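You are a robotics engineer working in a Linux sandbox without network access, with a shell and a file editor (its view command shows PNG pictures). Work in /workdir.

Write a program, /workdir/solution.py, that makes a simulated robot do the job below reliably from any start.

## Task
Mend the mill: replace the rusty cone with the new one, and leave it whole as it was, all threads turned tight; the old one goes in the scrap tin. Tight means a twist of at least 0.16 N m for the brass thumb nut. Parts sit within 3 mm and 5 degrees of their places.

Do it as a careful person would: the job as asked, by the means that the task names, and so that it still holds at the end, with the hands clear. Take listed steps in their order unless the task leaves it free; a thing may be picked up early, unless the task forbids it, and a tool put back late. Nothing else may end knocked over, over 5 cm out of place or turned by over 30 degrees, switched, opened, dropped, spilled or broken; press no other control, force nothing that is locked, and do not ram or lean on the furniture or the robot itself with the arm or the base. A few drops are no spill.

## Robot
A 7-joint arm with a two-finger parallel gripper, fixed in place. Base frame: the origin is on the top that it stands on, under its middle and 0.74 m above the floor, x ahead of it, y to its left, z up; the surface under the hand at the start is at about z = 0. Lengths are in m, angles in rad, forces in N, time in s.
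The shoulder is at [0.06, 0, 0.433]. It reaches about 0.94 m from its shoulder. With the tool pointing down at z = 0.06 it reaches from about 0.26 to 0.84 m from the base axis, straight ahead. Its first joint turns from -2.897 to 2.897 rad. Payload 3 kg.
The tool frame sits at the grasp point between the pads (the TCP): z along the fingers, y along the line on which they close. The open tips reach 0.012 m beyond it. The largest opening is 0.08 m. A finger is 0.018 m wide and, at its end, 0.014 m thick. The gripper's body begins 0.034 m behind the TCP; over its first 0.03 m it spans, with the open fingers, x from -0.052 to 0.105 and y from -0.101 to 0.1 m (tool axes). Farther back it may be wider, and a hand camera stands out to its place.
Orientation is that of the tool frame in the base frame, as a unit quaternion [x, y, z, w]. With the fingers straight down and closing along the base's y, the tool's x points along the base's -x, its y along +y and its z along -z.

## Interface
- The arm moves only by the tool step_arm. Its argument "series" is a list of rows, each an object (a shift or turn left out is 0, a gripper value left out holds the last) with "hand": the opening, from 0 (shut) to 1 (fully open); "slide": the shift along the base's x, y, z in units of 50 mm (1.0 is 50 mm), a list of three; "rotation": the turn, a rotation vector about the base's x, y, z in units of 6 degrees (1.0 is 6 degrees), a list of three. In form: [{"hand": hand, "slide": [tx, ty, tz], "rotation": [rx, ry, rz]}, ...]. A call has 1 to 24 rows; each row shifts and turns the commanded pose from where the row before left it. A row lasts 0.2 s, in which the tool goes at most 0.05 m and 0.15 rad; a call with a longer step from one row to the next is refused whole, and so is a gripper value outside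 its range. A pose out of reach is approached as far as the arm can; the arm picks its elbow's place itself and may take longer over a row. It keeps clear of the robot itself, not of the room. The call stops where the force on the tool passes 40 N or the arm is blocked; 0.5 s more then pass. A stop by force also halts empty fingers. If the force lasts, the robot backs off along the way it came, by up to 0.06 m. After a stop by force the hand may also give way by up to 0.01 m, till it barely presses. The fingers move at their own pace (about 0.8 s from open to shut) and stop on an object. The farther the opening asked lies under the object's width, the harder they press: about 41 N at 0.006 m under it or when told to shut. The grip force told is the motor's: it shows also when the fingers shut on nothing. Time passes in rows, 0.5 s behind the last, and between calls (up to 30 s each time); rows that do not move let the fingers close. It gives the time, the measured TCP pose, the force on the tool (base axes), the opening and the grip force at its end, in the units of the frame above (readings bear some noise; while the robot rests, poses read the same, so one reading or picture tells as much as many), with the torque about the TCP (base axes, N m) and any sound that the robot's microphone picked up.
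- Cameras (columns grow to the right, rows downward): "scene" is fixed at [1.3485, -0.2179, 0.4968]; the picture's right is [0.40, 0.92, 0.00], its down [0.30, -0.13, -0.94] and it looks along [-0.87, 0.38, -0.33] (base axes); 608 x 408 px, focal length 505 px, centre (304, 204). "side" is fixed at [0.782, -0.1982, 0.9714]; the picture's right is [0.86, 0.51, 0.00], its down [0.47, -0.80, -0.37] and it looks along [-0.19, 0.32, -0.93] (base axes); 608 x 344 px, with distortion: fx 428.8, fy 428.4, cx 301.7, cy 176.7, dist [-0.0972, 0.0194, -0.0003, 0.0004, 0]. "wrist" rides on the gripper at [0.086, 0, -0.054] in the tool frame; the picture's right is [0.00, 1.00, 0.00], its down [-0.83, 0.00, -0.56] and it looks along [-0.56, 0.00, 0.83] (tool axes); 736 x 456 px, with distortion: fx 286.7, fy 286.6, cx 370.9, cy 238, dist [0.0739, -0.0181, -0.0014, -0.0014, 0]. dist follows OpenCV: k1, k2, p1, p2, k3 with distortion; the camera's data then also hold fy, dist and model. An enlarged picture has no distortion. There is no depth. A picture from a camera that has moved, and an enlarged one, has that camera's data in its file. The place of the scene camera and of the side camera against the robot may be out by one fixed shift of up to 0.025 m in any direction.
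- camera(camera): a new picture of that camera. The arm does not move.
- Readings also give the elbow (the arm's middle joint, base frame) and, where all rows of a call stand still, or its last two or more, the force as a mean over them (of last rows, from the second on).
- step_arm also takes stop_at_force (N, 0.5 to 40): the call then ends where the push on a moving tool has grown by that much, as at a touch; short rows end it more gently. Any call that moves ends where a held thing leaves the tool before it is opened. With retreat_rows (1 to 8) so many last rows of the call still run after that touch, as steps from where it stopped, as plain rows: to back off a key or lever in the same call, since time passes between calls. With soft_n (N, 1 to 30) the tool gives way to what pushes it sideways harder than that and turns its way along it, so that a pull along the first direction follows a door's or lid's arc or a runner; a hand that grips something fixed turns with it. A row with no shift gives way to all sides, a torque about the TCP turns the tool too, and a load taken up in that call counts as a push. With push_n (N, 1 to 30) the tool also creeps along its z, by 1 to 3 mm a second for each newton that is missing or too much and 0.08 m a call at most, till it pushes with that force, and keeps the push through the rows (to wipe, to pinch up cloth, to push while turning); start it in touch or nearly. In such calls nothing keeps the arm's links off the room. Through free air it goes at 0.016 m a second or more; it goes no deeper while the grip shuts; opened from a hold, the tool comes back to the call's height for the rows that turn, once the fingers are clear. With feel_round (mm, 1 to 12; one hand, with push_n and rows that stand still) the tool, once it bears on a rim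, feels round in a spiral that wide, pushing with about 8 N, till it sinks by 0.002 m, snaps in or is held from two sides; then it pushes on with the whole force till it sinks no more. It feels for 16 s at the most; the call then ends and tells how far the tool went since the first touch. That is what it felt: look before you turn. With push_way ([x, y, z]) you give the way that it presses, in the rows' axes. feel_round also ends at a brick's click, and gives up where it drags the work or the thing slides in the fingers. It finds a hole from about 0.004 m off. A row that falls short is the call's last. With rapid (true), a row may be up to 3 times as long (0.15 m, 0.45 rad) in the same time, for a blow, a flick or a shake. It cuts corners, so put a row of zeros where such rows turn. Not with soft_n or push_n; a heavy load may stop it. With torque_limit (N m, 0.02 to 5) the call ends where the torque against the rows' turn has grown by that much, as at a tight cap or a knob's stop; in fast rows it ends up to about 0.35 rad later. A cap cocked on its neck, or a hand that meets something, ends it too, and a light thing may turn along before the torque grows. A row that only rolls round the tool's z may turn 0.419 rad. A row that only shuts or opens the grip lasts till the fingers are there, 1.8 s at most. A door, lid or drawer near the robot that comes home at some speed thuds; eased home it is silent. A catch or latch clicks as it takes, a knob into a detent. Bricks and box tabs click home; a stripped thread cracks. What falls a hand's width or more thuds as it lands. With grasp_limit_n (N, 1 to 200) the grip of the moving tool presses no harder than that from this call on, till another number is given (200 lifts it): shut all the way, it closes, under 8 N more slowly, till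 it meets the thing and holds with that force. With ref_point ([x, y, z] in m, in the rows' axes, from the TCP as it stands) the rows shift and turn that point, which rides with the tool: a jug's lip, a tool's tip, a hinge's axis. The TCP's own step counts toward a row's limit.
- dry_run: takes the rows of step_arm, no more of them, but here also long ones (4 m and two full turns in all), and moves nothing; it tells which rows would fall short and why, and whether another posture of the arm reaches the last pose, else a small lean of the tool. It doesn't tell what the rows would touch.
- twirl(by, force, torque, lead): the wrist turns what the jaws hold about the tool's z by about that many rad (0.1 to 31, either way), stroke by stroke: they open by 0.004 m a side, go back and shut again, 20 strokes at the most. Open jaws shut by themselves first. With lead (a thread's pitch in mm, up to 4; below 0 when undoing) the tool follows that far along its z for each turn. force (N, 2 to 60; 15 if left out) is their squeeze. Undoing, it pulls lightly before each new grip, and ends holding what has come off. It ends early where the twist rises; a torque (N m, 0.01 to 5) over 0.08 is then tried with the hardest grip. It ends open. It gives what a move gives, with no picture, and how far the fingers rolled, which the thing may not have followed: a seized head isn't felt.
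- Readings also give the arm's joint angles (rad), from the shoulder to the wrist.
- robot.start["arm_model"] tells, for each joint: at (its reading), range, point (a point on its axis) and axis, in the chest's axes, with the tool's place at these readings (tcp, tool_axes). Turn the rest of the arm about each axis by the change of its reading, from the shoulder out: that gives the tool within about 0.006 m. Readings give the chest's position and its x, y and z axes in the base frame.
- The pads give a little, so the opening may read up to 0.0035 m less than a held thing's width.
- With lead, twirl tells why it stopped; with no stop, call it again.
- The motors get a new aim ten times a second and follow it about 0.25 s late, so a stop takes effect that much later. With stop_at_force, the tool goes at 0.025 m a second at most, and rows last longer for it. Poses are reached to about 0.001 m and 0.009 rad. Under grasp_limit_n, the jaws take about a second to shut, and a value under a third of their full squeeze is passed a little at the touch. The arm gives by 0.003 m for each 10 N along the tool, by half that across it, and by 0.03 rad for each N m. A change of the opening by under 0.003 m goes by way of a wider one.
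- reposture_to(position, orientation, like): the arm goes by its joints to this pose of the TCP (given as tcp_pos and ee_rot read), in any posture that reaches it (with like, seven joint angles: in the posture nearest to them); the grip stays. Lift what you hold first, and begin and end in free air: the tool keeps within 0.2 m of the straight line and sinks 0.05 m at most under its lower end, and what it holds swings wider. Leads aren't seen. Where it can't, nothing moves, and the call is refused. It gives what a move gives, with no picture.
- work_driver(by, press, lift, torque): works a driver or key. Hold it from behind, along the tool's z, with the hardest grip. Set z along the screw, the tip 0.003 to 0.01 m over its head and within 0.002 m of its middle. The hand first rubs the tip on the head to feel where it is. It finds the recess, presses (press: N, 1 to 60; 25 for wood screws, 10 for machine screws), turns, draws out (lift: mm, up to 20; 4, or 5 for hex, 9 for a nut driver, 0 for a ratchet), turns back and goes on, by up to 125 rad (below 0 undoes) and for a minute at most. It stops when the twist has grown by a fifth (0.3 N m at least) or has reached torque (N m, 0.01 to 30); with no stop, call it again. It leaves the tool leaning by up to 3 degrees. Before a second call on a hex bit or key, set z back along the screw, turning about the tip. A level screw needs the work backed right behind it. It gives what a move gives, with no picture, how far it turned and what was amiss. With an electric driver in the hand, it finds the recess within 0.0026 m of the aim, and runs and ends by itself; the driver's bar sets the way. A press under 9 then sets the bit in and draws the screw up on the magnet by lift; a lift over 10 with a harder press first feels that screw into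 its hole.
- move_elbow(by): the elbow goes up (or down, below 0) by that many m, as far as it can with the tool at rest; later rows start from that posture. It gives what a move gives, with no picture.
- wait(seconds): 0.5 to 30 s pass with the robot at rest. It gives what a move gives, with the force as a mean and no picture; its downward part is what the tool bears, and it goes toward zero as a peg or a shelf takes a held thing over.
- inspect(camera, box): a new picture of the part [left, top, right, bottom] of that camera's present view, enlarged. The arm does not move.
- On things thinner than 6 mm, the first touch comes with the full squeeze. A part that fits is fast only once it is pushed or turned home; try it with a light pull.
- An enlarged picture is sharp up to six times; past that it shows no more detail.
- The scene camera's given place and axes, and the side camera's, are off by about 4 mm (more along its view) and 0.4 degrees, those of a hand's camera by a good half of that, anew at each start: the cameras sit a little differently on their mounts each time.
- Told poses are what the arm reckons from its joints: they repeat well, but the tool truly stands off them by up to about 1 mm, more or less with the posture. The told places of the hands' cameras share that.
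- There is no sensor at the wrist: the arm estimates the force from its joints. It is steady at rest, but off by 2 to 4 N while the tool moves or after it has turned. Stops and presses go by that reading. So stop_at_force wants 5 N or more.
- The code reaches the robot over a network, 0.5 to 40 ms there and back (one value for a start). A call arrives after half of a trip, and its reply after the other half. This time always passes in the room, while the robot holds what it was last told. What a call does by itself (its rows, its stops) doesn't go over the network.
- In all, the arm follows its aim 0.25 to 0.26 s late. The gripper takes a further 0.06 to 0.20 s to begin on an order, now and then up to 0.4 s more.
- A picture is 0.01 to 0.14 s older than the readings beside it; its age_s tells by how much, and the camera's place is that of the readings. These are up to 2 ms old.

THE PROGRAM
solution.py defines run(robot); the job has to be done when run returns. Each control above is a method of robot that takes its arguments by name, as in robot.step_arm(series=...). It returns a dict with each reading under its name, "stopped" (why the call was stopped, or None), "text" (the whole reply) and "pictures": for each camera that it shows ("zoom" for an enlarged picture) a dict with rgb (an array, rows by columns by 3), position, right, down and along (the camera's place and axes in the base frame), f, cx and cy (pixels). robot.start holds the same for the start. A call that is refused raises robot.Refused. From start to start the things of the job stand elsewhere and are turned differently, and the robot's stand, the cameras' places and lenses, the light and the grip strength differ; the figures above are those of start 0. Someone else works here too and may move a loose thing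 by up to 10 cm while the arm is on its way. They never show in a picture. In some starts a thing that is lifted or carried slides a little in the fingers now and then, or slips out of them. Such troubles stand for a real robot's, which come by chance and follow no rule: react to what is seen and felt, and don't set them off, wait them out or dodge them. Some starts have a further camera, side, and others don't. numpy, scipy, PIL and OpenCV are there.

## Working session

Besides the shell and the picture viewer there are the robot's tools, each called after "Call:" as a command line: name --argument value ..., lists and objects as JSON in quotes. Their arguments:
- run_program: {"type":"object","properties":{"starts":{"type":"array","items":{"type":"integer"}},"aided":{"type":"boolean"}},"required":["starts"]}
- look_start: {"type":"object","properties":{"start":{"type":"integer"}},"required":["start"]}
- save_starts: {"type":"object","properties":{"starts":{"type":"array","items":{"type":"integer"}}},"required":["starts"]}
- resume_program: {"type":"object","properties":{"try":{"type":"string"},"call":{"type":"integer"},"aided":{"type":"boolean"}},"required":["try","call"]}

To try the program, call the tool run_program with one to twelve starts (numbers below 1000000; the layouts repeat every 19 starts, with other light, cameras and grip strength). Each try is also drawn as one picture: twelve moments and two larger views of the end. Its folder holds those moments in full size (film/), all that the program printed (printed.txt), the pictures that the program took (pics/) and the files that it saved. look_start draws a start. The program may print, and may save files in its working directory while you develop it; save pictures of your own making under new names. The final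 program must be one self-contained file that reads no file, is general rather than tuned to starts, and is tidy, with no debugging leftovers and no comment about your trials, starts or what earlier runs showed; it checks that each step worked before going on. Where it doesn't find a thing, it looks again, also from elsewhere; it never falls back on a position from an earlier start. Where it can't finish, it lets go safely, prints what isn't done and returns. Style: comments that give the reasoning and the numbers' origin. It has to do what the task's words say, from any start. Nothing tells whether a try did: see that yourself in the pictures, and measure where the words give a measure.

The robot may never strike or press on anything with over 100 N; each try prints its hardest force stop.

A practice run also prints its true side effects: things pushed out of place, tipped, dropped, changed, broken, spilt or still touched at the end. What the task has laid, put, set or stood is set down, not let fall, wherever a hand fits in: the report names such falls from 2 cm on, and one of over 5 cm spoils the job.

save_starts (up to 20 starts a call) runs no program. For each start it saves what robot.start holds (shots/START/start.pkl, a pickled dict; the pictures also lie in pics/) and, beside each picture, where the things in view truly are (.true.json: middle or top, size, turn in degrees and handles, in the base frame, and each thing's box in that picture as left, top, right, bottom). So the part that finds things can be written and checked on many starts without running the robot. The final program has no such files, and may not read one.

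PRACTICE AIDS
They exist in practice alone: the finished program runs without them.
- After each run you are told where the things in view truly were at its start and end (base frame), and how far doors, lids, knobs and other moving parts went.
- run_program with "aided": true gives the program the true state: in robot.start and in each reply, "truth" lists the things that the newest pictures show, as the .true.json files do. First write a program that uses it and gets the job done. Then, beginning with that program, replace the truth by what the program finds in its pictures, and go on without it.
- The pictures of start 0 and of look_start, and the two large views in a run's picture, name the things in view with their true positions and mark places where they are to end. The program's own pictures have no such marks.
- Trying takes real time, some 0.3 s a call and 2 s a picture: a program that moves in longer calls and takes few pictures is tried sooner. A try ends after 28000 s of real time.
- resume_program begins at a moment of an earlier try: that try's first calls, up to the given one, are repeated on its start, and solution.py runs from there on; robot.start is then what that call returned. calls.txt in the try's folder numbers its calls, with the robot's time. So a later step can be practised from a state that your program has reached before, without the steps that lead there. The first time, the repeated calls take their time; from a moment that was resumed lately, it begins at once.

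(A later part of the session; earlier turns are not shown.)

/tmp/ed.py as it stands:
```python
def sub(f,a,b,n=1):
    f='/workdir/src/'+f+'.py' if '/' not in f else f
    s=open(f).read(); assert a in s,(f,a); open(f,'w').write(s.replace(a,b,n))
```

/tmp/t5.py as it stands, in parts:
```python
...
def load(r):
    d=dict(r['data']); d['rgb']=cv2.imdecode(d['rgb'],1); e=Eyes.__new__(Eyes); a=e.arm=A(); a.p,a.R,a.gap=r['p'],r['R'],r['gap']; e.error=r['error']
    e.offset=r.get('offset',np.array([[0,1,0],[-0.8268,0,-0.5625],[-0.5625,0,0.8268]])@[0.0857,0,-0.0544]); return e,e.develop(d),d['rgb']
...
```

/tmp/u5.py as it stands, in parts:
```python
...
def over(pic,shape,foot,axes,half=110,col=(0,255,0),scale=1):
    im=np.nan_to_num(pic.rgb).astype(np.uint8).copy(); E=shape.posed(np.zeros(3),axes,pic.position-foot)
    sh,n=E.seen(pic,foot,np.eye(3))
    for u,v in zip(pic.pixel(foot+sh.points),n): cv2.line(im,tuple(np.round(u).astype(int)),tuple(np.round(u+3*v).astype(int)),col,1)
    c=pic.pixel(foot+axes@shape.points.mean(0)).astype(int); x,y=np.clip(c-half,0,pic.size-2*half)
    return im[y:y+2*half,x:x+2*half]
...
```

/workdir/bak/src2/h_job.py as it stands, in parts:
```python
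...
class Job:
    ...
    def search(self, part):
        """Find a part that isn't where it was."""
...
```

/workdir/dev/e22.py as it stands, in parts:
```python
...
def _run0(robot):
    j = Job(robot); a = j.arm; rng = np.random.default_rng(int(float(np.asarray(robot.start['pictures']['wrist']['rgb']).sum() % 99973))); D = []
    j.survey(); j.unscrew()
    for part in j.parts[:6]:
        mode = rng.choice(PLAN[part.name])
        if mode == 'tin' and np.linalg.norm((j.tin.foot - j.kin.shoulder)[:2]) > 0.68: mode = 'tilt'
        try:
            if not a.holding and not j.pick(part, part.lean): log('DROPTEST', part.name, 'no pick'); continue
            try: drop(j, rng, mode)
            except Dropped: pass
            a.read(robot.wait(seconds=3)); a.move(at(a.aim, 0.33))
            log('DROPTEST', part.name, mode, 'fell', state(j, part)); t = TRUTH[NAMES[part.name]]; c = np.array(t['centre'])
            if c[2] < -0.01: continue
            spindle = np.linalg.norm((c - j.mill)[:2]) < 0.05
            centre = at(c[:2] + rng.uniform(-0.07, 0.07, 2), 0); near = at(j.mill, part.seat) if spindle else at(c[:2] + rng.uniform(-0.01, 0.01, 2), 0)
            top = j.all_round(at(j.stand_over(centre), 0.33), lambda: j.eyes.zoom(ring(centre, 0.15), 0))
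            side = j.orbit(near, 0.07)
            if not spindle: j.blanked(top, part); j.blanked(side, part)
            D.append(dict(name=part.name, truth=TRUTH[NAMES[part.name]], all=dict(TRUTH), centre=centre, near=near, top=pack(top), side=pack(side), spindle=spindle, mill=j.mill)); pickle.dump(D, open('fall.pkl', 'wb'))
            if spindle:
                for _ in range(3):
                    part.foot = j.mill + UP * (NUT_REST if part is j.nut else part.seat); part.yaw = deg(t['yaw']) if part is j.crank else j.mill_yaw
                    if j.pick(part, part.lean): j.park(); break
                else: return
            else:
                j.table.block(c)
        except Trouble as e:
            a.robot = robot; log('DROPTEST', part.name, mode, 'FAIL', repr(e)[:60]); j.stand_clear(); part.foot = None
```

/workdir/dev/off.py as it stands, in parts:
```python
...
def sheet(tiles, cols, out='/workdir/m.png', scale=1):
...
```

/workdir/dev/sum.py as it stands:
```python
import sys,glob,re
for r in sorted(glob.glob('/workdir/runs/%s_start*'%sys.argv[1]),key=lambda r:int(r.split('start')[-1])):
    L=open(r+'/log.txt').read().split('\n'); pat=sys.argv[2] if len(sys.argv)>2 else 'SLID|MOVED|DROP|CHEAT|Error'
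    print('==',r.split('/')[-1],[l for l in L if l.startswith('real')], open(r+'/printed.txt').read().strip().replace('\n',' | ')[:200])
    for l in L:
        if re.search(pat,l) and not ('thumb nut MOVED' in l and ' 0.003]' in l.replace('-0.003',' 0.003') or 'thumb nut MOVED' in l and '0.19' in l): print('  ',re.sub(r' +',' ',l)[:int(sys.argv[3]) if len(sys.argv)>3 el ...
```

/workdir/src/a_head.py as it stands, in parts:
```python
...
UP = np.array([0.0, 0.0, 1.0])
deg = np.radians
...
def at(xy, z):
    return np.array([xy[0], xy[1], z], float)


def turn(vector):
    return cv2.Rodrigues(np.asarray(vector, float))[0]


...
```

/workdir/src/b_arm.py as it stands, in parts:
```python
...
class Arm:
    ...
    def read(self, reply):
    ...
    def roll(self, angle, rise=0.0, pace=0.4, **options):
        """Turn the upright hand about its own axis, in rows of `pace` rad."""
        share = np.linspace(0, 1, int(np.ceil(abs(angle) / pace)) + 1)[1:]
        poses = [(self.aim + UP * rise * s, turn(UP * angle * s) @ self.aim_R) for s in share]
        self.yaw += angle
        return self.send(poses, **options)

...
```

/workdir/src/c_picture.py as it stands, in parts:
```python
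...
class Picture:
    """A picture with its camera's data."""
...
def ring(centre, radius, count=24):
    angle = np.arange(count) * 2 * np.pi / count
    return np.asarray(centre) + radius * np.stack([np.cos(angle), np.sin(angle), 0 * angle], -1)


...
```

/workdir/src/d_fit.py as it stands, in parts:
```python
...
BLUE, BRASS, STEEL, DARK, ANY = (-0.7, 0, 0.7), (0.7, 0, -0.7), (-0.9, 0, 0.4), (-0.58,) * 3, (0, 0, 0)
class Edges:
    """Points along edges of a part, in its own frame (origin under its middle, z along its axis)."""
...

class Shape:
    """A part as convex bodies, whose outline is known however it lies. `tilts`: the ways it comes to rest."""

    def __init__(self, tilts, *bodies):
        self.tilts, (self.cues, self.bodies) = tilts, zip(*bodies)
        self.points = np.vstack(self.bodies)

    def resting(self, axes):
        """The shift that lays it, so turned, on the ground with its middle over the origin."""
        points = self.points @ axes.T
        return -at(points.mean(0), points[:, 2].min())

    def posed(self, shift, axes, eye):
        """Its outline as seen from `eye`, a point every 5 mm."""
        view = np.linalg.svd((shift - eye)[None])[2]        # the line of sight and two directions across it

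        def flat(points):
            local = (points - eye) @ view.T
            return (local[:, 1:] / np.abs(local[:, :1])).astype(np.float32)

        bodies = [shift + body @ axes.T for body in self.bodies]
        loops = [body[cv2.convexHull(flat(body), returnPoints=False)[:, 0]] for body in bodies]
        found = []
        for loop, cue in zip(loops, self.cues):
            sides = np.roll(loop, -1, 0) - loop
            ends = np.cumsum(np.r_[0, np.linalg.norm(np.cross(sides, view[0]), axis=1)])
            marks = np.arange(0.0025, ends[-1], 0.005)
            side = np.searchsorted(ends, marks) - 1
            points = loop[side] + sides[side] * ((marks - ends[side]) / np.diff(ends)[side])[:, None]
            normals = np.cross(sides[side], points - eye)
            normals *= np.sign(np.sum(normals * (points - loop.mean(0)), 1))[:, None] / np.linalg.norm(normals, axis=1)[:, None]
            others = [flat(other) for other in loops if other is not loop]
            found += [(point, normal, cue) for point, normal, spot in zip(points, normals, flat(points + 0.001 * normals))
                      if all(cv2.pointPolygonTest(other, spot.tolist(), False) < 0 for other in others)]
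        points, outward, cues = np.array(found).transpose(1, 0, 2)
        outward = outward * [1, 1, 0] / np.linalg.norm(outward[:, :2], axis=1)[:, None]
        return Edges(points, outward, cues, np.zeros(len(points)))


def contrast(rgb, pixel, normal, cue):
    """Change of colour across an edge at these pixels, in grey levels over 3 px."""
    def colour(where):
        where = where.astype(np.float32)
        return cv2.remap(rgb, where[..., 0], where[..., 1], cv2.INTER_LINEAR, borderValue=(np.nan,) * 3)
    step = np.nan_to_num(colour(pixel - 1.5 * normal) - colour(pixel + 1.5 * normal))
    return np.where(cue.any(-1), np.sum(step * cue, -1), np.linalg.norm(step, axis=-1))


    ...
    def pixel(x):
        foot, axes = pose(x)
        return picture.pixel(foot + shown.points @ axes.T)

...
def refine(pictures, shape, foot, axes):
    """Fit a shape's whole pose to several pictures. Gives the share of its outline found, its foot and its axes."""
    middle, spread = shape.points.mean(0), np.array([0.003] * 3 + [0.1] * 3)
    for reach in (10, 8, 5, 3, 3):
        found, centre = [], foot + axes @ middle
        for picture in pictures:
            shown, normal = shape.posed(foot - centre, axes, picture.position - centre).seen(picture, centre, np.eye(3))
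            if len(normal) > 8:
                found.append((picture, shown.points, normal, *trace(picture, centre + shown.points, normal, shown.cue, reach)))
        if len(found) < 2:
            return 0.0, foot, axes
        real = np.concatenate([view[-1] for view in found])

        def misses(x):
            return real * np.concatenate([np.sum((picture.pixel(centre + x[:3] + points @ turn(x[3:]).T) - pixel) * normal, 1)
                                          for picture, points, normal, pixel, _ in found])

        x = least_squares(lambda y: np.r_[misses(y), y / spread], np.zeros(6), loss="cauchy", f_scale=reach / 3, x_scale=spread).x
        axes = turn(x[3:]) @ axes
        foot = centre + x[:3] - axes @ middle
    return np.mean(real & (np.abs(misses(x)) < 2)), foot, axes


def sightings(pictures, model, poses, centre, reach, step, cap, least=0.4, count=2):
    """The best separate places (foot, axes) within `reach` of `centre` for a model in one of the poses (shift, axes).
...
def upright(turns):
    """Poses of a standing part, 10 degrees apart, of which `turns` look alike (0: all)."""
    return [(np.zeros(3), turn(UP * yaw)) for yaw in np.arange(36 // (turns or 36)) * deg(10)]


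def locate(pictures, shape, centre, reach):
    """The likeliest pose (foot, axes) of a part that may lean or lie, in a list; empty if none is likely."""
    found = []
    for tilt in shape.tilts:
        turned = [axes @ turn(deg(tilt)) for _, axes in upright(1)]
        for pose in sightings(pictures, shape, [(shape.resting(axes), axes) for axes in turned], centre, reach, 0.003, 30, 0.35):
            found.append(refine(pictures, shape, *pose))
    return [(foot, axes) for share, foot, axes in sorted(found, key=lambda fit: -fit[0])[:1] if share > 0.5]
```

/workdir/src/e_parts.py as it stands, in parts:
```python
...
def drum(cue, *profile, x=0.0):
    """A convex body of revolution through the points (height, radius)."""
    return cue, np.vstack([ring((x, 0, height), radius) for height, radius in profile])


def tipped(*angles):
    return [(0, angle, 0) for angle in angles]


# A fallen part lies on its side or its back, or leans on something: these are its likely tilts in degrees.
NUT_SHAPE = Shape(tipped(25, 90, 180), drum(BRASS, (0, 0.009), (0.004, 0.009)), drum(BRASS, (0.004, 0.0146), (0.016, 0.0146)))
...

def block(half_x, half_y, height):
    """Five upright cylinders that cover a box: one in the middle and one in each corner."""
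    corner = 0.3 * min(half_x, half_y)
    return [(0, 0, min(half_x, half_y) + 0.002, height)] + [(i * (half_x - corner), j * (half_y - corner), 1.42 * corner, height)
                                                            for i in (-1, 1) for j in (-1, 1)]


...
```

Call:
run_program --starts '[24,25,26,27,28,29,30,31]' --aided true

```text
start 24: the program ran to its end; ended at 544 s after 308 calls; force stops 0; side effects: none; picture: runs/037_start24/film.png
truly, at the start (base frame, m): new cone middle [0.319, 0.415, 0.045], turned -80.0 degrees; brass hopper middle [0.198, 0.368, 0.117], turned 45.0 degrees; hopper lid middle [0.198, 0.368, 0.146], turned 45.0 degrees; mill crank middle [0.223, 0.392, 0.176], turned 45.0 degrees; brass thumb nut middle [0.198, 0.368, 0.182], turned 45.0 degrees; scrap top [0.399, 0.552, 0.004], turned -55.0 degrees; poppy mill leaflet middle [-0.061, 0.468, 0.133], turned 38.0 degrees
truly, at the end (base frame, m): new cone middle [0.319, 0.414, 0.045], turned -80.0 degrees; brass hopper middle [0.482, 0.413, 0.024], turned 71.0 degrees; hopper lid middle [0.303, 0.542, 0.012], turned 91.0 degrees; mill crank middle [0.341, 0.31, 0.014], turned 15.0 degrees; brass thumb nut middle [0.352, 0.503, 0.015], turned -64.0 degrees; rusty cone middle [0.49, 0.495, 0.014], turned 106.0 degrees; scrap top [0.427, 0.568, 0.004], turned -63.0 degrees; scrap tin middle [0.427, 0.568, 0.015], turned -63.0 degrees

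start 25: the program ran to its end; ended at 566 s after 333 calls; force stops 1, the hardest at 40 N; side effects: pm cone old was dropped, not set down; pm cone was dropped, not set down; pm lid was dropped, not set down; picture: runs/037_start25/film.png
truly, at the start (base frame, m): new cone middle [-0.01, -0.521, 0.045], turned -85.0 degrees; brass hopper middle [0.12, -0.35, 0.117], turned -90.0 degrees; hopper lid middle [0.12, -0.35, 0.146], turned -90.0 degrees; mill crank middle [0.12, -0.385, 0.176], turned -90.0 degrees; brass thumb nut middle [0.12, -0.35, 0.182], turned -90.0 degrees; scrap top [0.168, -0.705, 0.004], turned -59.0 degrees; poppy mill leaflet middle [0.466, -0.438, 0.133], turned -92.0 degrees
truly, at the end (base frame, m): new cone middle [0.028, -0.512, 0.045], turned -97.0 degrees; brass hopper middle [-0.065, -0.349, 0.024], turned -122.0 degrees; hopper lid middle [-0.115, -0.241, 0.012], turned -127.0 degrees; mill crank middle [0.219, -0.594, 0.019], turned -177.0 degrees; brass thumb nut middle [0.284, -0.346, 0.015], turned 67.0 degrees; rusty cone middle [0.063, -0.447, 0.014], turned -101.0 degrees; scrap top [0.168, -0.705, 0.004], turned -59.0 degrees; scrap tin middle [0.168, -0.705, 0.015], turned -59.0 degrees

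start 26: the program ran to its end; ended at 552 s after 315 calls; force stops 0; side effects: pm nut on the floor; picture: runs/037_start26/film.png
truly, at the start (base frame, m): new cone middle [0.155, 0.497, 0.045], turned -72.0 degrees; brass hopper middle [0.233, 0.403, 0.117], turned 45.0 degrees; hopper lid middle [0.233, 0.403, 0.146], turned 45.0 degrees; mill crank middle [0.258, 0.428, 0.176], turned 45.0 degrees; brass thumb nut middle [0.233, 0.403, 0.182], turned 45.0 degrees; scrap top [0.367, 0.623, 0.004], turned 176.0 degrees; poppy mill leaflet middle [0.064, 0.68, 0.133], turned 48.0 degrees
truly, at the end (base frame, m): new cone middle [0.118, 0.459, 0.045], turned -79.0 degrees; brass hopper middle [0.008, 0.341, 0.024], turned 22.0 degrees; hopper lid middle [0.343, 0.289, 0.012], turned 152.0 degrees; mill crank middle [0.417, 0.463, 0.019], turned 60.0 degrees; brass thumb nut middle [0.757, -0.056, -0.732], turned -140.0 degrees; rusty cone middle [0.284, 0.559, 0.014], turned -124.0 degrees; scrap top [0.367, 0.626, 0.004], turned 175.0 degrees; poppy mill leaflet middle [0.064, 0.68, 0.133], turned 48.0 degrees; scrap tin middle [0.367, 0.626, 0.015], turned 175.0 degrees

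start 27: the program ran to its end; ended at 345 s after 211 calls; force stops 0; side effects: none; picture: runs/037_start27/film.png
truly, at the start (base frame, m): new cone middle [0.606, -0.322, 0.045], turned 109.0 degrees; brass hopper middle [0.403, -0.233, 0.117], turned -45.0 degrees; hopper lid middle [0.403, -0.233, 0.146], turned -45.0 degrees; mill crank middle [0.428, -0.258, 0.176], turned -45.0 degrees; brass thumb nut middle [0.403, -0.233, 0.182], turned -45.0 degrees; scrap top [0.616, -0.498, 0.004], turned -23.0 degrees
truly, at the end (base frame, m): new cone middle [0.606, -0.322, 0.045], turned 109.0 degrees; brass hopper middle [0.403, -0.233, 0.117], turned -45.0 degrees; hopper lid middle [0.403, -0.233, 0.146], turned -45.0 degrees; mill crank middle [0.445, -0.328, 0.027], turned -88.0 degrees; brass thumb nut middle [0.315, -0.278, 0.015], turned 132.0 degrees; rusty cone middle [0.403, -0.233, 0.128], turned -45.0 degrees; scrap top [0.616, -0.498, 0.004], turned -23.0 degrees; poppy mill leaflet middle [0.594, -0.103, 0.133], turned -43.0 degrees; scrap tin middle [0.616, -0.498, 0.015], turned -23.0 degrees

start 28: the program ran to its end; ended at 325 s after 190 calls; force stops 0; side effects: none; picture: runs/037_start28/film.png
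truly, at the start (base frame, m): new cone middle [0.689, 0.082, 0.045], turned 46.0 degrees; brass hopper middle [0.55, 0.12, 0.117], turned 0.0 degrees; hopper lid middle [0.55, 0.12, 0.146], turned 0.0 degrees; mill crank middle [0.585, 0.12, 0.176], turned 0.0 degrees; brass thumb nut middle [0.55, 0.12, 0.182], turned 0.0 degrees; scrap top [0.835, 0.056, 0.004], turned -71.0 degrees; poppy mill leaflet middle [0.55, 0.369, 0.133], turned -14.0 degrees
truly, at the end (base frame, m): new cone middle [0.689, 0.082, 0.045], turned 46.0 degrees; brass hopper middle [0.55, 0.12, 0.117], turned 0.0 degrees; hopper lid middle [0.747, -0.084, 0.012], turned -134.0 degrees; mill crank middle [0.423, 0.163, 0.014], turned 101.0 degrees; brass thumb nut middle [0.494, 0.003, 0.008], turned -179.0 degrees; rusty cone middle [0.55, 0.12, 0.128], turned 0.0 degrees; scrap top [0.835, 0.056, 0.004], turned -71.0 degrees; scrap tin middle [0.835, 0.056, 0.015], turned -71.0 degrees
CRASH Refused: row 1 steps farther than a row can; nothing moved

start 29: the program ran to its end; ended at 566 s after 322 calls; force stops 0; side effects: pm crank was dropped, not set down; pm nut was dropped, not set down; pm hopper was dropped, not set down; pm cone was dropped, not set down; picture: runs/037_start29/film.png
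truly, at the start (base frame, m): new cone middle [0.431, -0.2, 0.045], turned -54.0 degrees; brass hopper middle [0.332, -0.233, 0.117], turned -45.0 degrees; hopper lid middle [0.332, -0.233, 0.146], turned -45.0 degrees; mill crank middle [0.357, -0.258, 0.176], turned -45.0 degrees; brass thumb nut middle [0.332, -0.233, 0.182], turned -45.0 degrees; scrap top [0.47, -0.395, 0.004], turned 133.0 degrees; poppy mill leaflet middle [0.594, -0.127, 0.133], turned -53.0 degrees; scrap tin middle [0.47, -0.395, 0.015], turned 133.0 degrees
truly, at the end (base frame, m): new cone middle [0.403, -0.318, 0.045], turned 166.0 degrees; brass hopper middle [0.204, -0.264, 0.024], turned -89.0 degrees; hopper lid middle [0.511, -0.247, 0.012], turned 126.0 degrees; mill crank middle [0.448, -0.56, 0.014], turned -135.0 degrees; brass thumb nut middle [0.272, -0.382, 0.008], turned 153.0 degrees; rusty cone middle [0.55, -0.55, 0.013], turned -91.0 degrees; scrap top [0.47, -0.395, 0.004], turned 133.0 degrees; scrap tin middle [0.47, -0.395, 0.015], turned 133.0 degrees

start 30: the program ran to its end; ended at 194 s after 124 calls; force stops 1, the hardest at 40 N; side effects: pm nut on the floor; picture: runs/037_start30/film.png
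truly, at the start (base frame, m): new cone middle [0.432, 0.011, 0.045], turned -58.0 degrees; brass hopper middle [0.45, 0.12, 0.117], turned 0.0 degrees; hopper lid middle [0.45, 0.12, 0.146], turned 0.0 degrees; mill crank middle [0.485, 0.12, 0.176], turned 0.0 degrees; brass thumb nut middle [0.45, 0.12, 0.182], turned 0.0 degrees; scrap top [0.698, 0.007, 0.004], turned -39.0 degrees
truly, at the end (base frame, m): new cone middle [0.432, 0.011, 0.045], turned -58.0 degrees; brass hopper middle [0.45, 0.12, 0.117], turned 0.0 degrees; hopper lid middle [0.45, 0.12, 0.146], turned 0.0 degrees; mill crank middle [0.625, 0.102, 0.019], turned 109.0 degrees; brass thumb nut middle [0.525, -1.725, -0.732], turned 58.0 degrees; rusty cone middle [0.45, 0.12, 0.128], turned 0.0 degrees; scrap top [0.698, 0.006, 0.004], turned -40.0 degrees; scrap tin middle [0.698, 0.006, 0.015], turned -40.0 degrees; poppy mill leaflet middle [0.431, 0.338, 0.133], turned -12.0 degrees
CRASH Refused: row 1 steps farther than a row can; nothing moved

start 31: the program ran to its end; ended at 501 s after 292 calls; force stops 2, the hardest at 46 N; side effects: pm nut on the floor; pm cone old was dropped, not set down; pm hopper was dropped, not set down; pm cone was dropped, not set down; picture: runs/037_start31/film.png
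truly, at the start (base frame, m): new cone middle [0.498, 0.441, 0.045], turned -77.0 degrees; brass hopper middle [0.445, 0.262, 0.117], turned 45.0 degrees; hopper lid middle [0.445, 0.262, 0.146], turned 45.0 degrees; mill crank middle [0.47, 0.287, 0.176], turned 45.0 degrees; brass thumb nut middle [0.445, 0.262, 0.182], turned 45.0 degrees; scrap top [0.651, 0.377, 0.004], turned 155.0 degrees; poppy mill leaflet middle [0.288, 0.483, 0.133], turned 52.0 degrees
truly, at the end (base frame, m): new cone middle [0.498, 0.437, 0.045], turned -75.0 degrees; brass hopper middle [0.638, 0.41, 0.028], turned 148.0 degrees; hopper lid middle [0.483, 0.064, 0.012], turned 131.0 degrees; mill crank middle [0.577, 0.162, 0.014], turned -97.0 degrees; brass thumb nut middle [0.734, -3.885, -0.732], turned 94.0 degrees; rusty cone middle [0.547, 0.51, 0.014], turned 149.0 degrees; scrap top [0.655, 0.391, 0.004], turned 154.0 degrees; scrap tin middle [0.655, 0.391, 0.015], turned 154.0 degrees; poppy mill leaflet middle [0.288, 0.483, 0.133], turned 52.0 degrees
```

```bash
cd /workdir; python dev/sum.py 037 'DROPTEST' 130 | grep -v '^==' | sed 's/DROPTEST//' | cut -c1-110; grep -A14 Traceback runs/037_start28/log.txt | grep -v '^    ' | cut -c1-120 | tail -8
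```

```text
    nut tilt fell at [0.154 0.135 0.015] tilt 90 z [0.0, 0.029]
    crank plate fell at [ 0.143 -0.059 0.014] tilt 90 z [-0.003, 0.031]
    lid way fell at [0.105 0.173 0.012] tilt 180 z [0.0, 0.023]
    hopper way fell at [-0. -0.001 0.117] tilt 0 z [0.093, 0.14]
    rusty cone tilt fell at [0.292 0.126 0.014] tilt 96 z [-0.016, 0.043]
    new cone tilt FAIL Trouble('there is no room for the new cone')
    nut tilt fell at [0.164 0.004 0.015] tilt 90 z [-0.002, 0.032]
    crank tilt fell at [ 0.099 -0.244 0.019] tilt 0 z [0.0, 0.038]
    lid plate fell at [-0.224 0.1 0.012] tilt 180 z [0.0, 0.023]
    hopper tilt fell at [-0.185 0.001 0.024] tilt 0 z [0.0, 0.047]
    rusty cone way fell at [-0.057 -0.097 0.014] tilt 96 z [-0.016, 0.043]
    new cone way fell at [-0.092 -0.162 0.045] tilt 0 z [0.0, 0.09]
    nut plate fell at [ 0.524 -0.459 -0.732] tilt 180 z [-0.74, -0.724]
    crank way fell at [0.026 0.027 0.18 ] tilt 12 z [0.15, 0.209]
    lid tilt fell at [ 0.11 -0.114 0.012] tilt 0 z [0.0, 0.023]
    hopper way fell at [0.001 0. 0.117] tilt 0 z [0.093, 0.14]
    rusty cone tilt fell at [0.051 0.156 0.014] tilt 96 z [-0.016, 0.043]
    new cone way fell at [-0.115 0.056 0.045] tilt 0 z [0.0, 0.09]
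    nut plate fell at [-0.088 -0.045 0.015] tilt 90 z [0.001, 0.03]
    crank plate fell at [ 0.042 -0.095 0.027] tilt 12 z [-0.001, 0.055]
    lid way FAIL Trouble('there is no room for the lid')
    hopper no pick
    rusty cone no pick
    new cone way FAIL Trouble('there is no room for the new cone')
    nut tilt fell at [-0.056 -0.117 0.008] tilt 180 z [0.0, 0.016]
    crank plate fell at [-0.127 0.043 0.014] tilt 90 z [-0.003, 0.031]
    nut way fell at [-0.06 -0.149 0.008] tilt 0 z [0.0, 0.016]
    crank way fell at [ 0.116 -0.327 0.014] tilt 90 z [-0.003, 0.031]
    lid plate fell at [ 0.179 -0.014 0.012] tilt 180 z [0.0, 0.023]
    hopper way fell at [-0.128 -0.031 0.024] tilt 0 z [0.0, 0.047]
    rusty cone tin fell at [ 0.218 -0.317 0.013] tilt 97 z [-0.01, 0.035]
    new cone way fell at [ 0.071 -0.085 0.045] tilt 0 z [0.0, 0.09]
    nut way fell at [ 0.075 -1.845 -0.732] tilt 180 z [-0.74, -0.724]
    nut tilt fell at [ 0.288 -4.147 -0.732] tilt 180 z [-0.74, -0.724]
    crank tilt fell at [ 0.131 -0.1 0.014] tilt 90 z [-0.003, 0.031]
    lid tilt fell at [ 0.037 -0.198 0.012] tilt 0 z [0.0, 0.023]
    hopper way fell at [0.19 0.148 0.028] tilt 0 z [0.004, 0.051]
    rusty cone way fell at [0.101 0.248 0.014] tilt 96 z [-0.016, 0.043]
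    new cone way fell at [0.052 0.175 0.045] tilt 0 z [0.0, 0.09]
Traceback (most recent call last):
  File "solution.py", line 1648, in run
  File "solution.py", line 1556, in run
  File "solution.py", line 1624, in _run0
  File "solution.py", line 183, in move
  File "solution.py", line 177, in line
```

```bash
cd /workdir && cat /tmp/t2.py dev/off.py | head -50; cat > /tmp/v2.py <<'E'
import sys; sys.path.insert(0,'/tmp')
from u5 import *
def unpack(L):
    out=[]
    for d in L:
        rgb=cv2.imdecode(d['png'],1).astype(np.float32); m=np.unpackbits(d['mask'])[:rgb.shape[0]*rgb.shape[1]].reshape(rgb.shape[:2])>0; rgb[m]=np.nan
        p=Picture.__new__(Picture); p.rgb=rgb; p.blurs={0:rgb}
        for k in ('position','axes','focal','centre','dist','size'): setattr(p,k,d[k])
        out.append(p)
    return out
def cases(pat='037'):
    C=[]
    for f in sorted(glob.glob('/workdir/runs/%s_start*/fall.pkl'%pat)):
        for d in pickle.load(open(f,'rb')): d['id']=f.split('start')[1][:2]+d['name']; C.append(d)
    return C
if __name__=='__main__':
    C=cases(); tiles=[]
    for d in C:
        if d['id'] in ('24lid','24nut','24crank','26hopper','28nut','29rusty cone'):
            for p in unpack(d['side']):
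                c=p.pixel(np.array(d['truth']['centre'])).astype(int); x,y=np.clip(c-170,0,p.size-340); tiles.append(cv2.resize(np.nan_to_num(p.rgb[y:y+340,x:x+340]).astype(np.uint8),(250,250),interpolation=cv2.INTER_AREA))
    sheet(tiles,6)
E
python /tmp/v2.py
```

```text
import sys; sys.path.insert(0,'/workdir/dev')
from off import *
import time
G=src('a_head','b_arm','c_picture','d_fit','e_parts','f_eyes','g_table','h_job'); globals().update(G)
def job_of(run):
    d=pickle.load(open(run+'/survey.pkl','rb')); j=Job.__new__(Job); j.kin=Kinematics(start(num(run))); j.parts=make_parts()
    j.nut,j.crank,j.lid,j.hopper,j.rusty,j.new,j.tin=j.parts; j.mill=d['mill']; j.mill_yaw=d['yaw']; j.table=Table.__new__(Table); j.table.__dict__.update(d['table'])
    for p,(f,y) in zip(j.parts,d['parts']): p.foot,p.yaw=f,y
    return j
if __name__=='__main__':
    j=job_of(sys.argv[1]); tb=j.table
    print([(p.name,p.foot) for p in j.parts], j.kin.shoulder)
    sheet([tb.bare*255.,tb.room*3000+100,tb.air*3000+100],3,scale=1.5)
    j.hold=Hold(j.nut,0); j.nut.foot=None
    print(j.parking_place())
import sys, json, glob, re, pickle, os
def src(*names):
    g = {}
    exec(compile(''.join(open('/workdir/src/%s.py' % n).read() for n in names), 'src', 'exec'), g); return g
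import numpy as np, cv2
np.set_printoptions(precision=4, suppress=True, linewidth=190)
def data(path):
    c = json.load(open(path.replace('.png', '.json'))); c['rgb'] = cv2.imread(path)[:, :, ::-1].copy(); return c
def truths(s):
    th = {}
    for f in glob.glob(f'/workdir/shots/{s%19}/pics/*.true.json'):
        for t in json.load(open(f))['things']: th[t['name']] = t
    return th
def start(s): return pickle.load(open(f'/workdir/shots/{s%19}/start.pkl', 'rb'))
def tagged(run):
    """pictures of a survey run by tag"""
    files = sorted(f for f in glob.glob(run + '/pics/*.png') if 'scene' not in f and 'side' not in f and '/000_' not in f)
    tags = [l.split()[1] for l in open(run + '/log.txt') if l.startswith('PIC')]
    out = {}
    for f, t in zip(files, tags): out.setdefault(t, []).append(f)
    return out
RUNS = sorted(glob.glob('/workdir/runs/01[78]_start*'), key=lambda r: int(r.split('start')[-1]))
def num(r): return int(r.split('start')[-1])
def sheet(tiles, cols, out='/workdir/m.png', scale=1):
    tiles = [np.clip(t, 0, 255).astype(np.uint8) if t.ndim == 3 else np.dstack([np.clip(t, 0, 255).astype(np.uint8)] * 3) for t in tiles]
    h = max(t.shape[0] for t in tiles); w = max(t.shape[1] for t in tiles)
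    tiles = [np.pad(t, ((0, h - t.shape[0] + 2), (0, w - t.shape[1] + 2), (0, 0))) for t in tiles]
    while len(tiles) % cols: tiles.append(0 * tiles[0])
    im = np.vstack([np.hstack(tiles[i:i + cols]) for i in range(0, len(tiles), cols)])[:, :, ::-1]
    if scale != 1: im = cv2.resize(im, None, fx=scale, fy=scale, interpolation=cv2.INTER_AREA if scale < 1 else cv2.INTER_LINEAR)
    cv2.imwrite(out, im)
```

View /workdir/m.png

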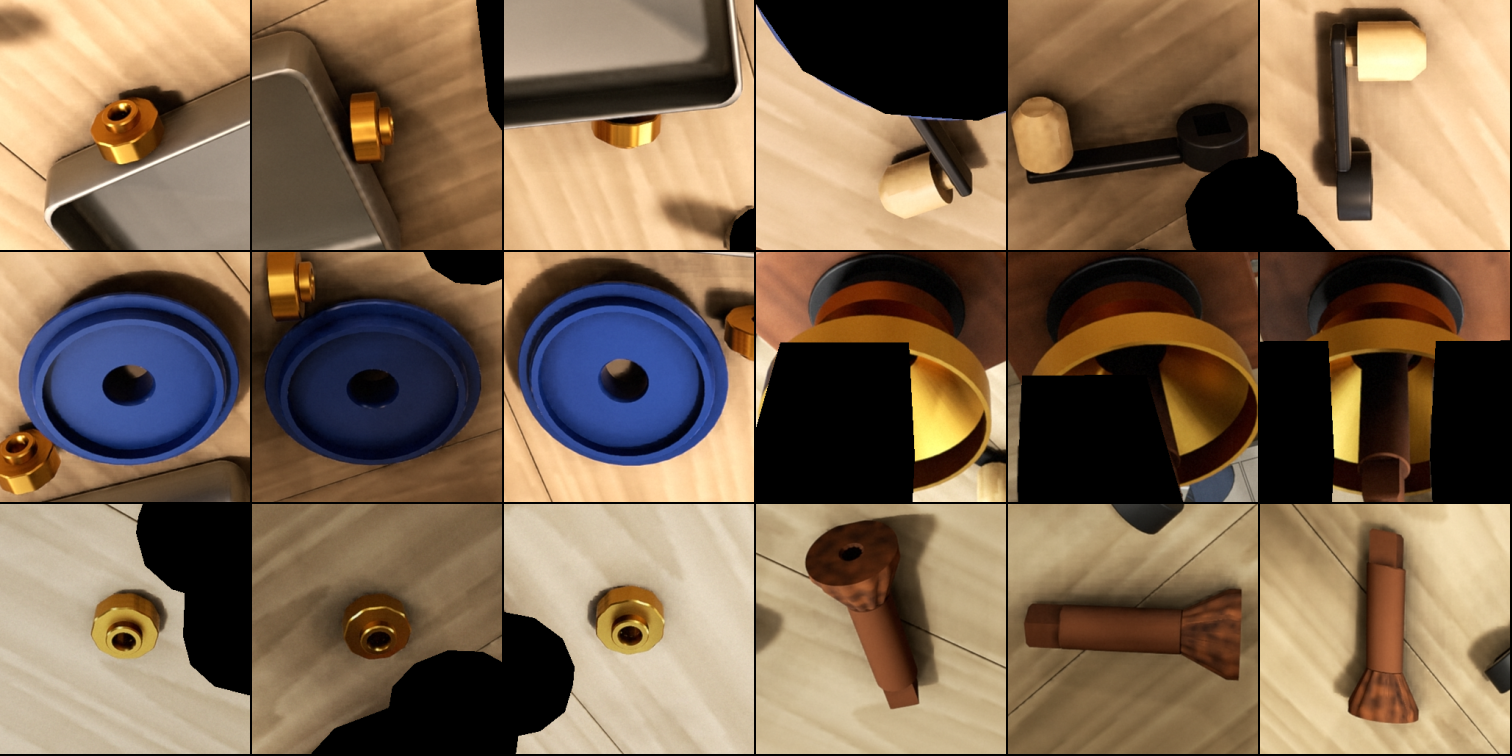

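```bash
cd /workdir && python - <<'E'
import sys; sys.path.insert(0,'/tmp')
from ed import sub
s=open('src/d_fit.py').read()
a=s.index('class Shape:'); b=s.index('def contrast(')
s=s[:a]+'''class Shape:
    """A part as convex bodies (cue, points), whose outline is known however it lies.

    tilts: the ways in which it comes to rest.  marks: circles (cue, height, radius) on its top and its underside.
    """

    def __init__(self, tilts, bodies, top=(), underside=()):
        self.tilts, self.bodies, self.marks = tilts, bodies, {1: top, -1: underside}
        self.points = np.vstack([points for _, points in bodies])
        self.middle = self.points.mean(0)

    def resting(self, axes):
        """The shift that lays it, so turned, on the ground with its middle over the origin."""
        return -at(axes @ self.middle, (self.points @ axes[2]).min())

    def posed(self, shift, axes, eye):
        """Its outline and its marks as seen from `eye`, a point every 4 mm."""
        view = np.linalg.svd((shift - eye)[None])[2]        # the line of sight and two directions across it

        def flat(points):
            local = (points - eye) @ view.T
            return (local[:, 1:] / np.abs(local[:, :1])).astype(np.float32)

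        bodies = [shift + points @ axes.T for _, points in self.bodies]
        outlines = [body[cv2.convexHull(flat(body), returnPoints=False)[:, 0]] for body in bodies]
        loops = [(cue, loop, [flat(other) for other in outlines if other is not loop])
                 for (cue, _), loop in zip(self.bodies, outlines)]
        facing = axes[:, 2] @ (eye - shift) / np.linalg.norm(eye - shift)
        if abs(facing) > 0.35:
            loops += [(cue, shift + ring(UP * z, radius) @ axes.T, []) for cue, z, radius in self.marks[np.sign(facing)]]
        found = []
        for cue, loop, others in loops:
            sides = np.roll(loop, -1, 0) - loop
            ends = np.cumsum(np.r_[0, np.linalg.norm(np.cross(sides, view[0]), axis=1)])
            lengths = np.linspace(0, ends[-1], max(int(ends[-1] / 0.004), 12), endpoint=False) + 1e-6
            side = np.searchsorted(ends, lengths) - 1
            points = loop[side] + sides[side] * ((lengths - ends[side]) / np.diff(ends)[side])[:, None]
            normals = np.cross(sides[side], points - eye)
            normals /= np.linalg.norm(normals, axis=1)[:, None]
            normals *= np.sign(np.sum(normals * (points - loop.mean(0)), 1))[:, None]
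            found += [(point, normal, cue) for point, normal, spot in zip(points, normals, flat(points + 0.001 * normals))
                      if all(cv2.pointPolygonTest(other, spot.tolist(), False) < 0 for other in others)]
        points, outward, cues = np.array(found).transpose(1, 0, 2)
        outward = outward * [1, 1, 0] / np.linalg.norm(outward[:, :2], axis=1)[:, None]
        return Edges(points, outward, cues, np.zeros(len(points)))


'''+s[b:]
a=s.index('def locate(')
s=s[:a]+'''def locate(pictures, shape, centre, reach):
    """The poses (share found, foot, axes) that a part which may lean or lie has near `centre`, the likeliest first."""
    found = []
    for tilt in shape.tilts:
        turned = [axes @ turn(deg(tilt)) for _, axes in upright(0 if shape.round and tilt[1] in (0, 180) else 1)]
        for pose in sightings(pictures, shape, [(shape.resting(axes), axes) for axes in turned], centre, reach, 0.003, 30, 0.25):
            found.append(refine(pictures, shape, *pose))
    return sorted(found, key=lambda pose: -pose[0])
'''
s=s.replace("middle, spread = shape.points.mean(0),","middle, spread = shape.middle,").replace("""        self.middle = self.points.mean(0)
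""","""        self.middle = self.points.mean(0)
        self.round = np.linalg.norm(self.middle[:2]) < 0.001
""")
open('src/d_fit.py','w').write(s)
s=open('src/e_parts.py').read()
a=s.index('# A fallen part lies'); b=s.index('def block(')
s=s[:a]+'''# A fallen part stands, leans on something, or lies on its side or its back: these are its likely tilts in degrees.
NUT_SHAPE = Shape(tipped(0, 25, 90, 180),
                  [drum(BRASS, (0, 0.007), (0.004, 0.007)), drum(BRASS, (0.004, 0.0146), (0.016, 0.0146))],
                  top=[(DARK, 0.016, 0.0042)], underside=[(DARK, 0, 0.0042), (ANY, 0, 0.007)])
CRANK_SHAPE = Shape(tipped(0, -20, 20, 165) + [(angle, 0, 0) for angle in (-90, 90)],
                    [drum(DARK, (0, 0.015), (0.016, 0.015)),
                     (DARK, np.array(list(product((0, 0.08), (-0.0065, 0.0065), (0, 0.005))))),
                     drum(ANY, (0.008, 0.012), (0.03, 0.012), (0.038, 0.006), x=0.072)])
LID_SHAPE = Shape(tipped(0, 15, 33, 165, 180),
                  [drum(BLUE, (0, 0.041), (0.005, 0.046), (0.008, 0.046)), drum(BLUE, (0.008, 0.015), (0.023, 0.015))],
                  top=[(DARK, 0.023, 0.0097), (ANY, 0.023, 0.015)], underside=[(DARK, 0.005, 0.0097), (ANY, 0, 0.038)])
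HOPPER_SHAPE = Shape(tipped(0, 11, 28, 47, 66, 180),
                     [drum(BRASS, (0, 0.03), (0.01, 0.03)), drum(BRASS, (0.012, 0.02), (0.032, 0.044), (0.047, 0.044))],
                     top=[(ANY, 0.047, 0.0423)])
CONE_SHAPE = Shape(tipped(0, 20, 75, 97),
                   [drum(ANY, (0, 0.0177), (0.003, 0.0177), (0.027, 0.0092)), drum(ANY, (0.027, 0.0092), (0.074, 0.0092)),
                    drum(ANY, (0.074, 0.0075), (0.09, 0.0075))],
                   top=[(DARK, 0.09, 0.0042)], underside=[(DARK, 0, 0.0042)])


'''+s[b:]
open('src/e_parts.py','w').write(s)
E
cat > /tmp/v3.py <<'E'
import sys; sys.path.insert(0,'/tmp')
from v2 import *
from multiprocessing import Pool
cv2.setNumThreads(1)
S={'nut':NUT_SHAPE,'crank':CRANK_SHAPE,'lid':LID_SHAPE,'hopper':HOPPER_SHAPE,'rusty cone':CONE_SHAPE,'new cone':CONE_SHAPE}
MID={'nut':(0,0,.008),'crank':(.0345,0,.019),'lid':(0,0,.0115),'hopper':(0,0,.0235),'rusty cone':(0,0,.045),'new cone':(0,0,.045)}
tl=lambda A:np.degrees(np.arccos(np.clip(A[2,2],-1,1)))
def one(d):
    n=d['name']; sh=S[n]; c=np.array(d['truth']['centre']); t0=time.time(); s='%-13s tilt %3d %s'%(d['id'],d['truth']['tilt'],'S' if d['spindle'] else ' ')
    err=lambda f,A:np.linalg.norm((f+A@MID[n]-c))*1e3
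    if not d['spindle']:
        top=locate(unpack(d['top']),sh,d['centre'],0.15); good=[i for i,(q,f,A) in enumerate(top) if err(f,A)<20]
        s+=' top: rank %s %.2f, false %.2f'%(good[0] if good else '-',top[good[0]][0] if good else 0,max([q for q,f,A in top if err(f,A)>30]+[0]))
    t1=time.time(); P=unpack(d['side']); side=locate(P,sh,d['near'],0.03); tiles=[]
    if side:
        q,f,A=side[0]; other=[(q2,tl(B)) for q2,g,B in side if B[:,2]@A[:,2]<0.9][:1]
        s+=' | side %.2f err %.1f tilt %.0f low %.1f; next %s'%(q,err(f,A),tl(A),1e3*(f[2]+(sh.points@A[2]).min()),['%.2f/%.0f'%o for o in other]); tiles=[cv2.resize(over(p,sh,f,A,190),(250,250),interpolation=cv2.INTER_AREA) for p in P]
    if FP: s+=' FP '+' '.join('%s %.2f'%(k[:3],max([q for q,_,_ in locate(P,v,d['near'],0.03)]+[0])) for k,v in list(S.items())[:5] if v is not sh)
    return s+' t %.0f %.0f'%(t1-t0,time.time()-t1),d['id'],tiles
FP='fp' in sys.argv
if __name__=='__main__':
    C=sorted([d for d in cases('0*') if re.search(sys.argv[1],d['id'])],key=lambda d:d['name']); T=[]
    for s,i,t in Pool(os.cpu_count()).map(one,C,1): print(s); T+=t
    sheet(T[:24],6)
E
nproc; export OMP_NUM_THREADS=1 OPENBLAS_NUM_THREADS=1; time python /tmp/v3.py .
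```

```text
2
24crank       tilt  90   top: rank 0 0.53, false 0.39 | side 0.55 err 2.8 tilt 92 low -2.7; next ['0.39/89'] t 7 3
25crank       tilt   0   top: rank 0 0.75, false 0.52 | side 0.75 err 0.9 tilt 2 low -1.4; next ['0.39/89'] t 7 3
26crank       tilt  12 S | side 0.34 err 8.5 tilt 83 low 157.6; next ['0.33/4'] t 0 3
27crank       tilt  12   top: rank 0 0.61, false 0.57 | side 0.43 err 21.8 tilt 93 low -14.9; next ['0.43/4'] t 6 3
28crank       tilt  90   top: rank 0 0.56, false 0.49 | side 0.71 err 0.7 tilt 90 low 0.1; next ['0.43/93'] t 7 3
29crank       tilt  90   top: rank 0 0.82, false 0.52 | side 0.61 err 0.8 tilt 92 low -0.7; next ['0.34/21'] t 7 3
31crank       tilt  90   top: rank 0 0.69, false 0.49 | side 0.59 err 1.8 tilt 91 low -1.6; next ['0.36/160'] t 7 3
24hopper      tilt   0 S | side 0.57 err 1.5 tilt 0 low 93.3; next ['0.22/27'] t 0 3
25hopper      tilt   0   top: rank 0 0.78, false 0.25 | side 0.73 err 1.8 tilt 0 low -0.7; next ['0.26/66'] t 9 3
26hopper      tilt   0 S | side 0.90 err 0.9 tilt 0 low 93.3; next ['0.21/30'] t 0 3
29hopper      tilt   0   top: rank 0 0.82, false 0.21 | side 0.77 err 1.3 tilt 0 low 0.1; next ['0.23/176'] t 9 3
31hopper      tilt   0   top: rank 0 0.66, false 0.33 | side 0.63 err 0.7 tilt 3 low 2.6; next ['0.29/176'] t 9 3
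24lid         tilt 180   top: rank 0 0.70, false 0.21 | side 0.52 err 3.2 tilt 179 low -1.6; next ['0.27/1'] t 6 3
25lid         tilt 180   top: rank 0 0.83, false 0.28 | side 0.64 err 3.0 tilt 180 low -2.5; next ['0.29/1'] t 6 2
26lid         tilt   0   top: rank 0 0.93, false 0.18 | side 0.57 err 1.4 tilt 1 low -0.2; next ['0.20/177'] t 5 2
29lid         tilt 180   top: rank 0 0.79, false 0.24 | side 0.57 err 2.5 tilt 180 low -1.9; next ['0.29/1'] t 5 2
31lid         tilt   0   top: rank 0 0.95, false 0.20 | side 0.64 err 0.8 tilt 1 low -0.1; next ['0.18/177'] t 5 2
25new cone    tilt   0   top: rank 0 0.77, false 0.59 | side 0.59 err 1.1 tilt 1 low -0.9; next ['0.34/95'] t 5 2
26new cone    tilt   0   top: rank 0 0.64, false 0.48 | side 0.63 err 0.5 tilt 0 low 0.1; next ['0.33/76'] t 5 2
29new cone    tilt   0   top: rank 0 0.75, false 0.63 | side 0.47 err 2.0 tilt 2 low 0.2; next ['0.28/99'] t 5 2
31new cone    tilt   0   top: rank 1 0.72, false 0.78 | side 0.56 err 1.0 tilt 1 low -1.0; next ['0.37/76'] t 5 2
24nut         tilt  90   top: rank 0 0.72, false 0.38 | side 0.39 err 1.4 tilt 91 low 0.2; next ['0.28/20'] t 1 1
25nut         tilt  90   top: rank 0 0.74, false 0.39 | side 0.59 err 1.6 tilt 91 low -0.7; next ['0.27/170'] t 1 1
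27nut         tilt  90   top: rank 0 0.74, false 0.24 | side 0.94 err 1.1 tilt 91 low 1.0; next ['0.31/33'] t 1 1
28nut         tilt 180   top: rank 0 0.77, false 0.27 | side 0.64 err 4.0 tilt 5 low -4.6; next ['0.64/172'] t 1 1
29nut         tilt   0   top: rank 0 0.85, false 0.28 | side 0.68 err 1.5 tilt 2 low -0.0; next ['0.39/83'] t 1 1
24rusty cone  tilt  96   top: rank 0 0.76, false 0.53 | side 0.49 err 1.7 tilt 97 low 0.3; next ['0.32/73'] t 5 2
25rusty cone  tilt  96   top: rank 0 0.77, false 0.49 | side 0.46 err 2.0 tilt 93 low 0.8; next ['0.39/1'] t 5 2
26rusty cone  tilt  96   top: rank 0 0.69, false 0.48 | side 0.57 err 0.7 tilt 97 low 0.9; next ['0.29/19'] t 5 2
29rusty cone  tilt  97   top: rank 0 0.78, false 0.60 | side 0.62 err 1.0 tilt 96 low 0.6; next ['0.26/80'] t 5 2
31rusty cone  tilt  96   top: rank 0 0.50, false 0.45 | side 0.56 err 0.8 tilt 96 low 0.1; next ['0.28/1'] t 5 2
real	1m51.816s
user	3m34.983s
sys	0m1.405s
```

```bash
cd /workdir && export OMP_NUM_THREADS=1 OPENBLAS_NUM_THREADS=1; python /tmp/v3.py '2[678]crank|24lid|26lid|28nut|25rusty|26hopper' >/dev/null
```

```text
(no output)
```

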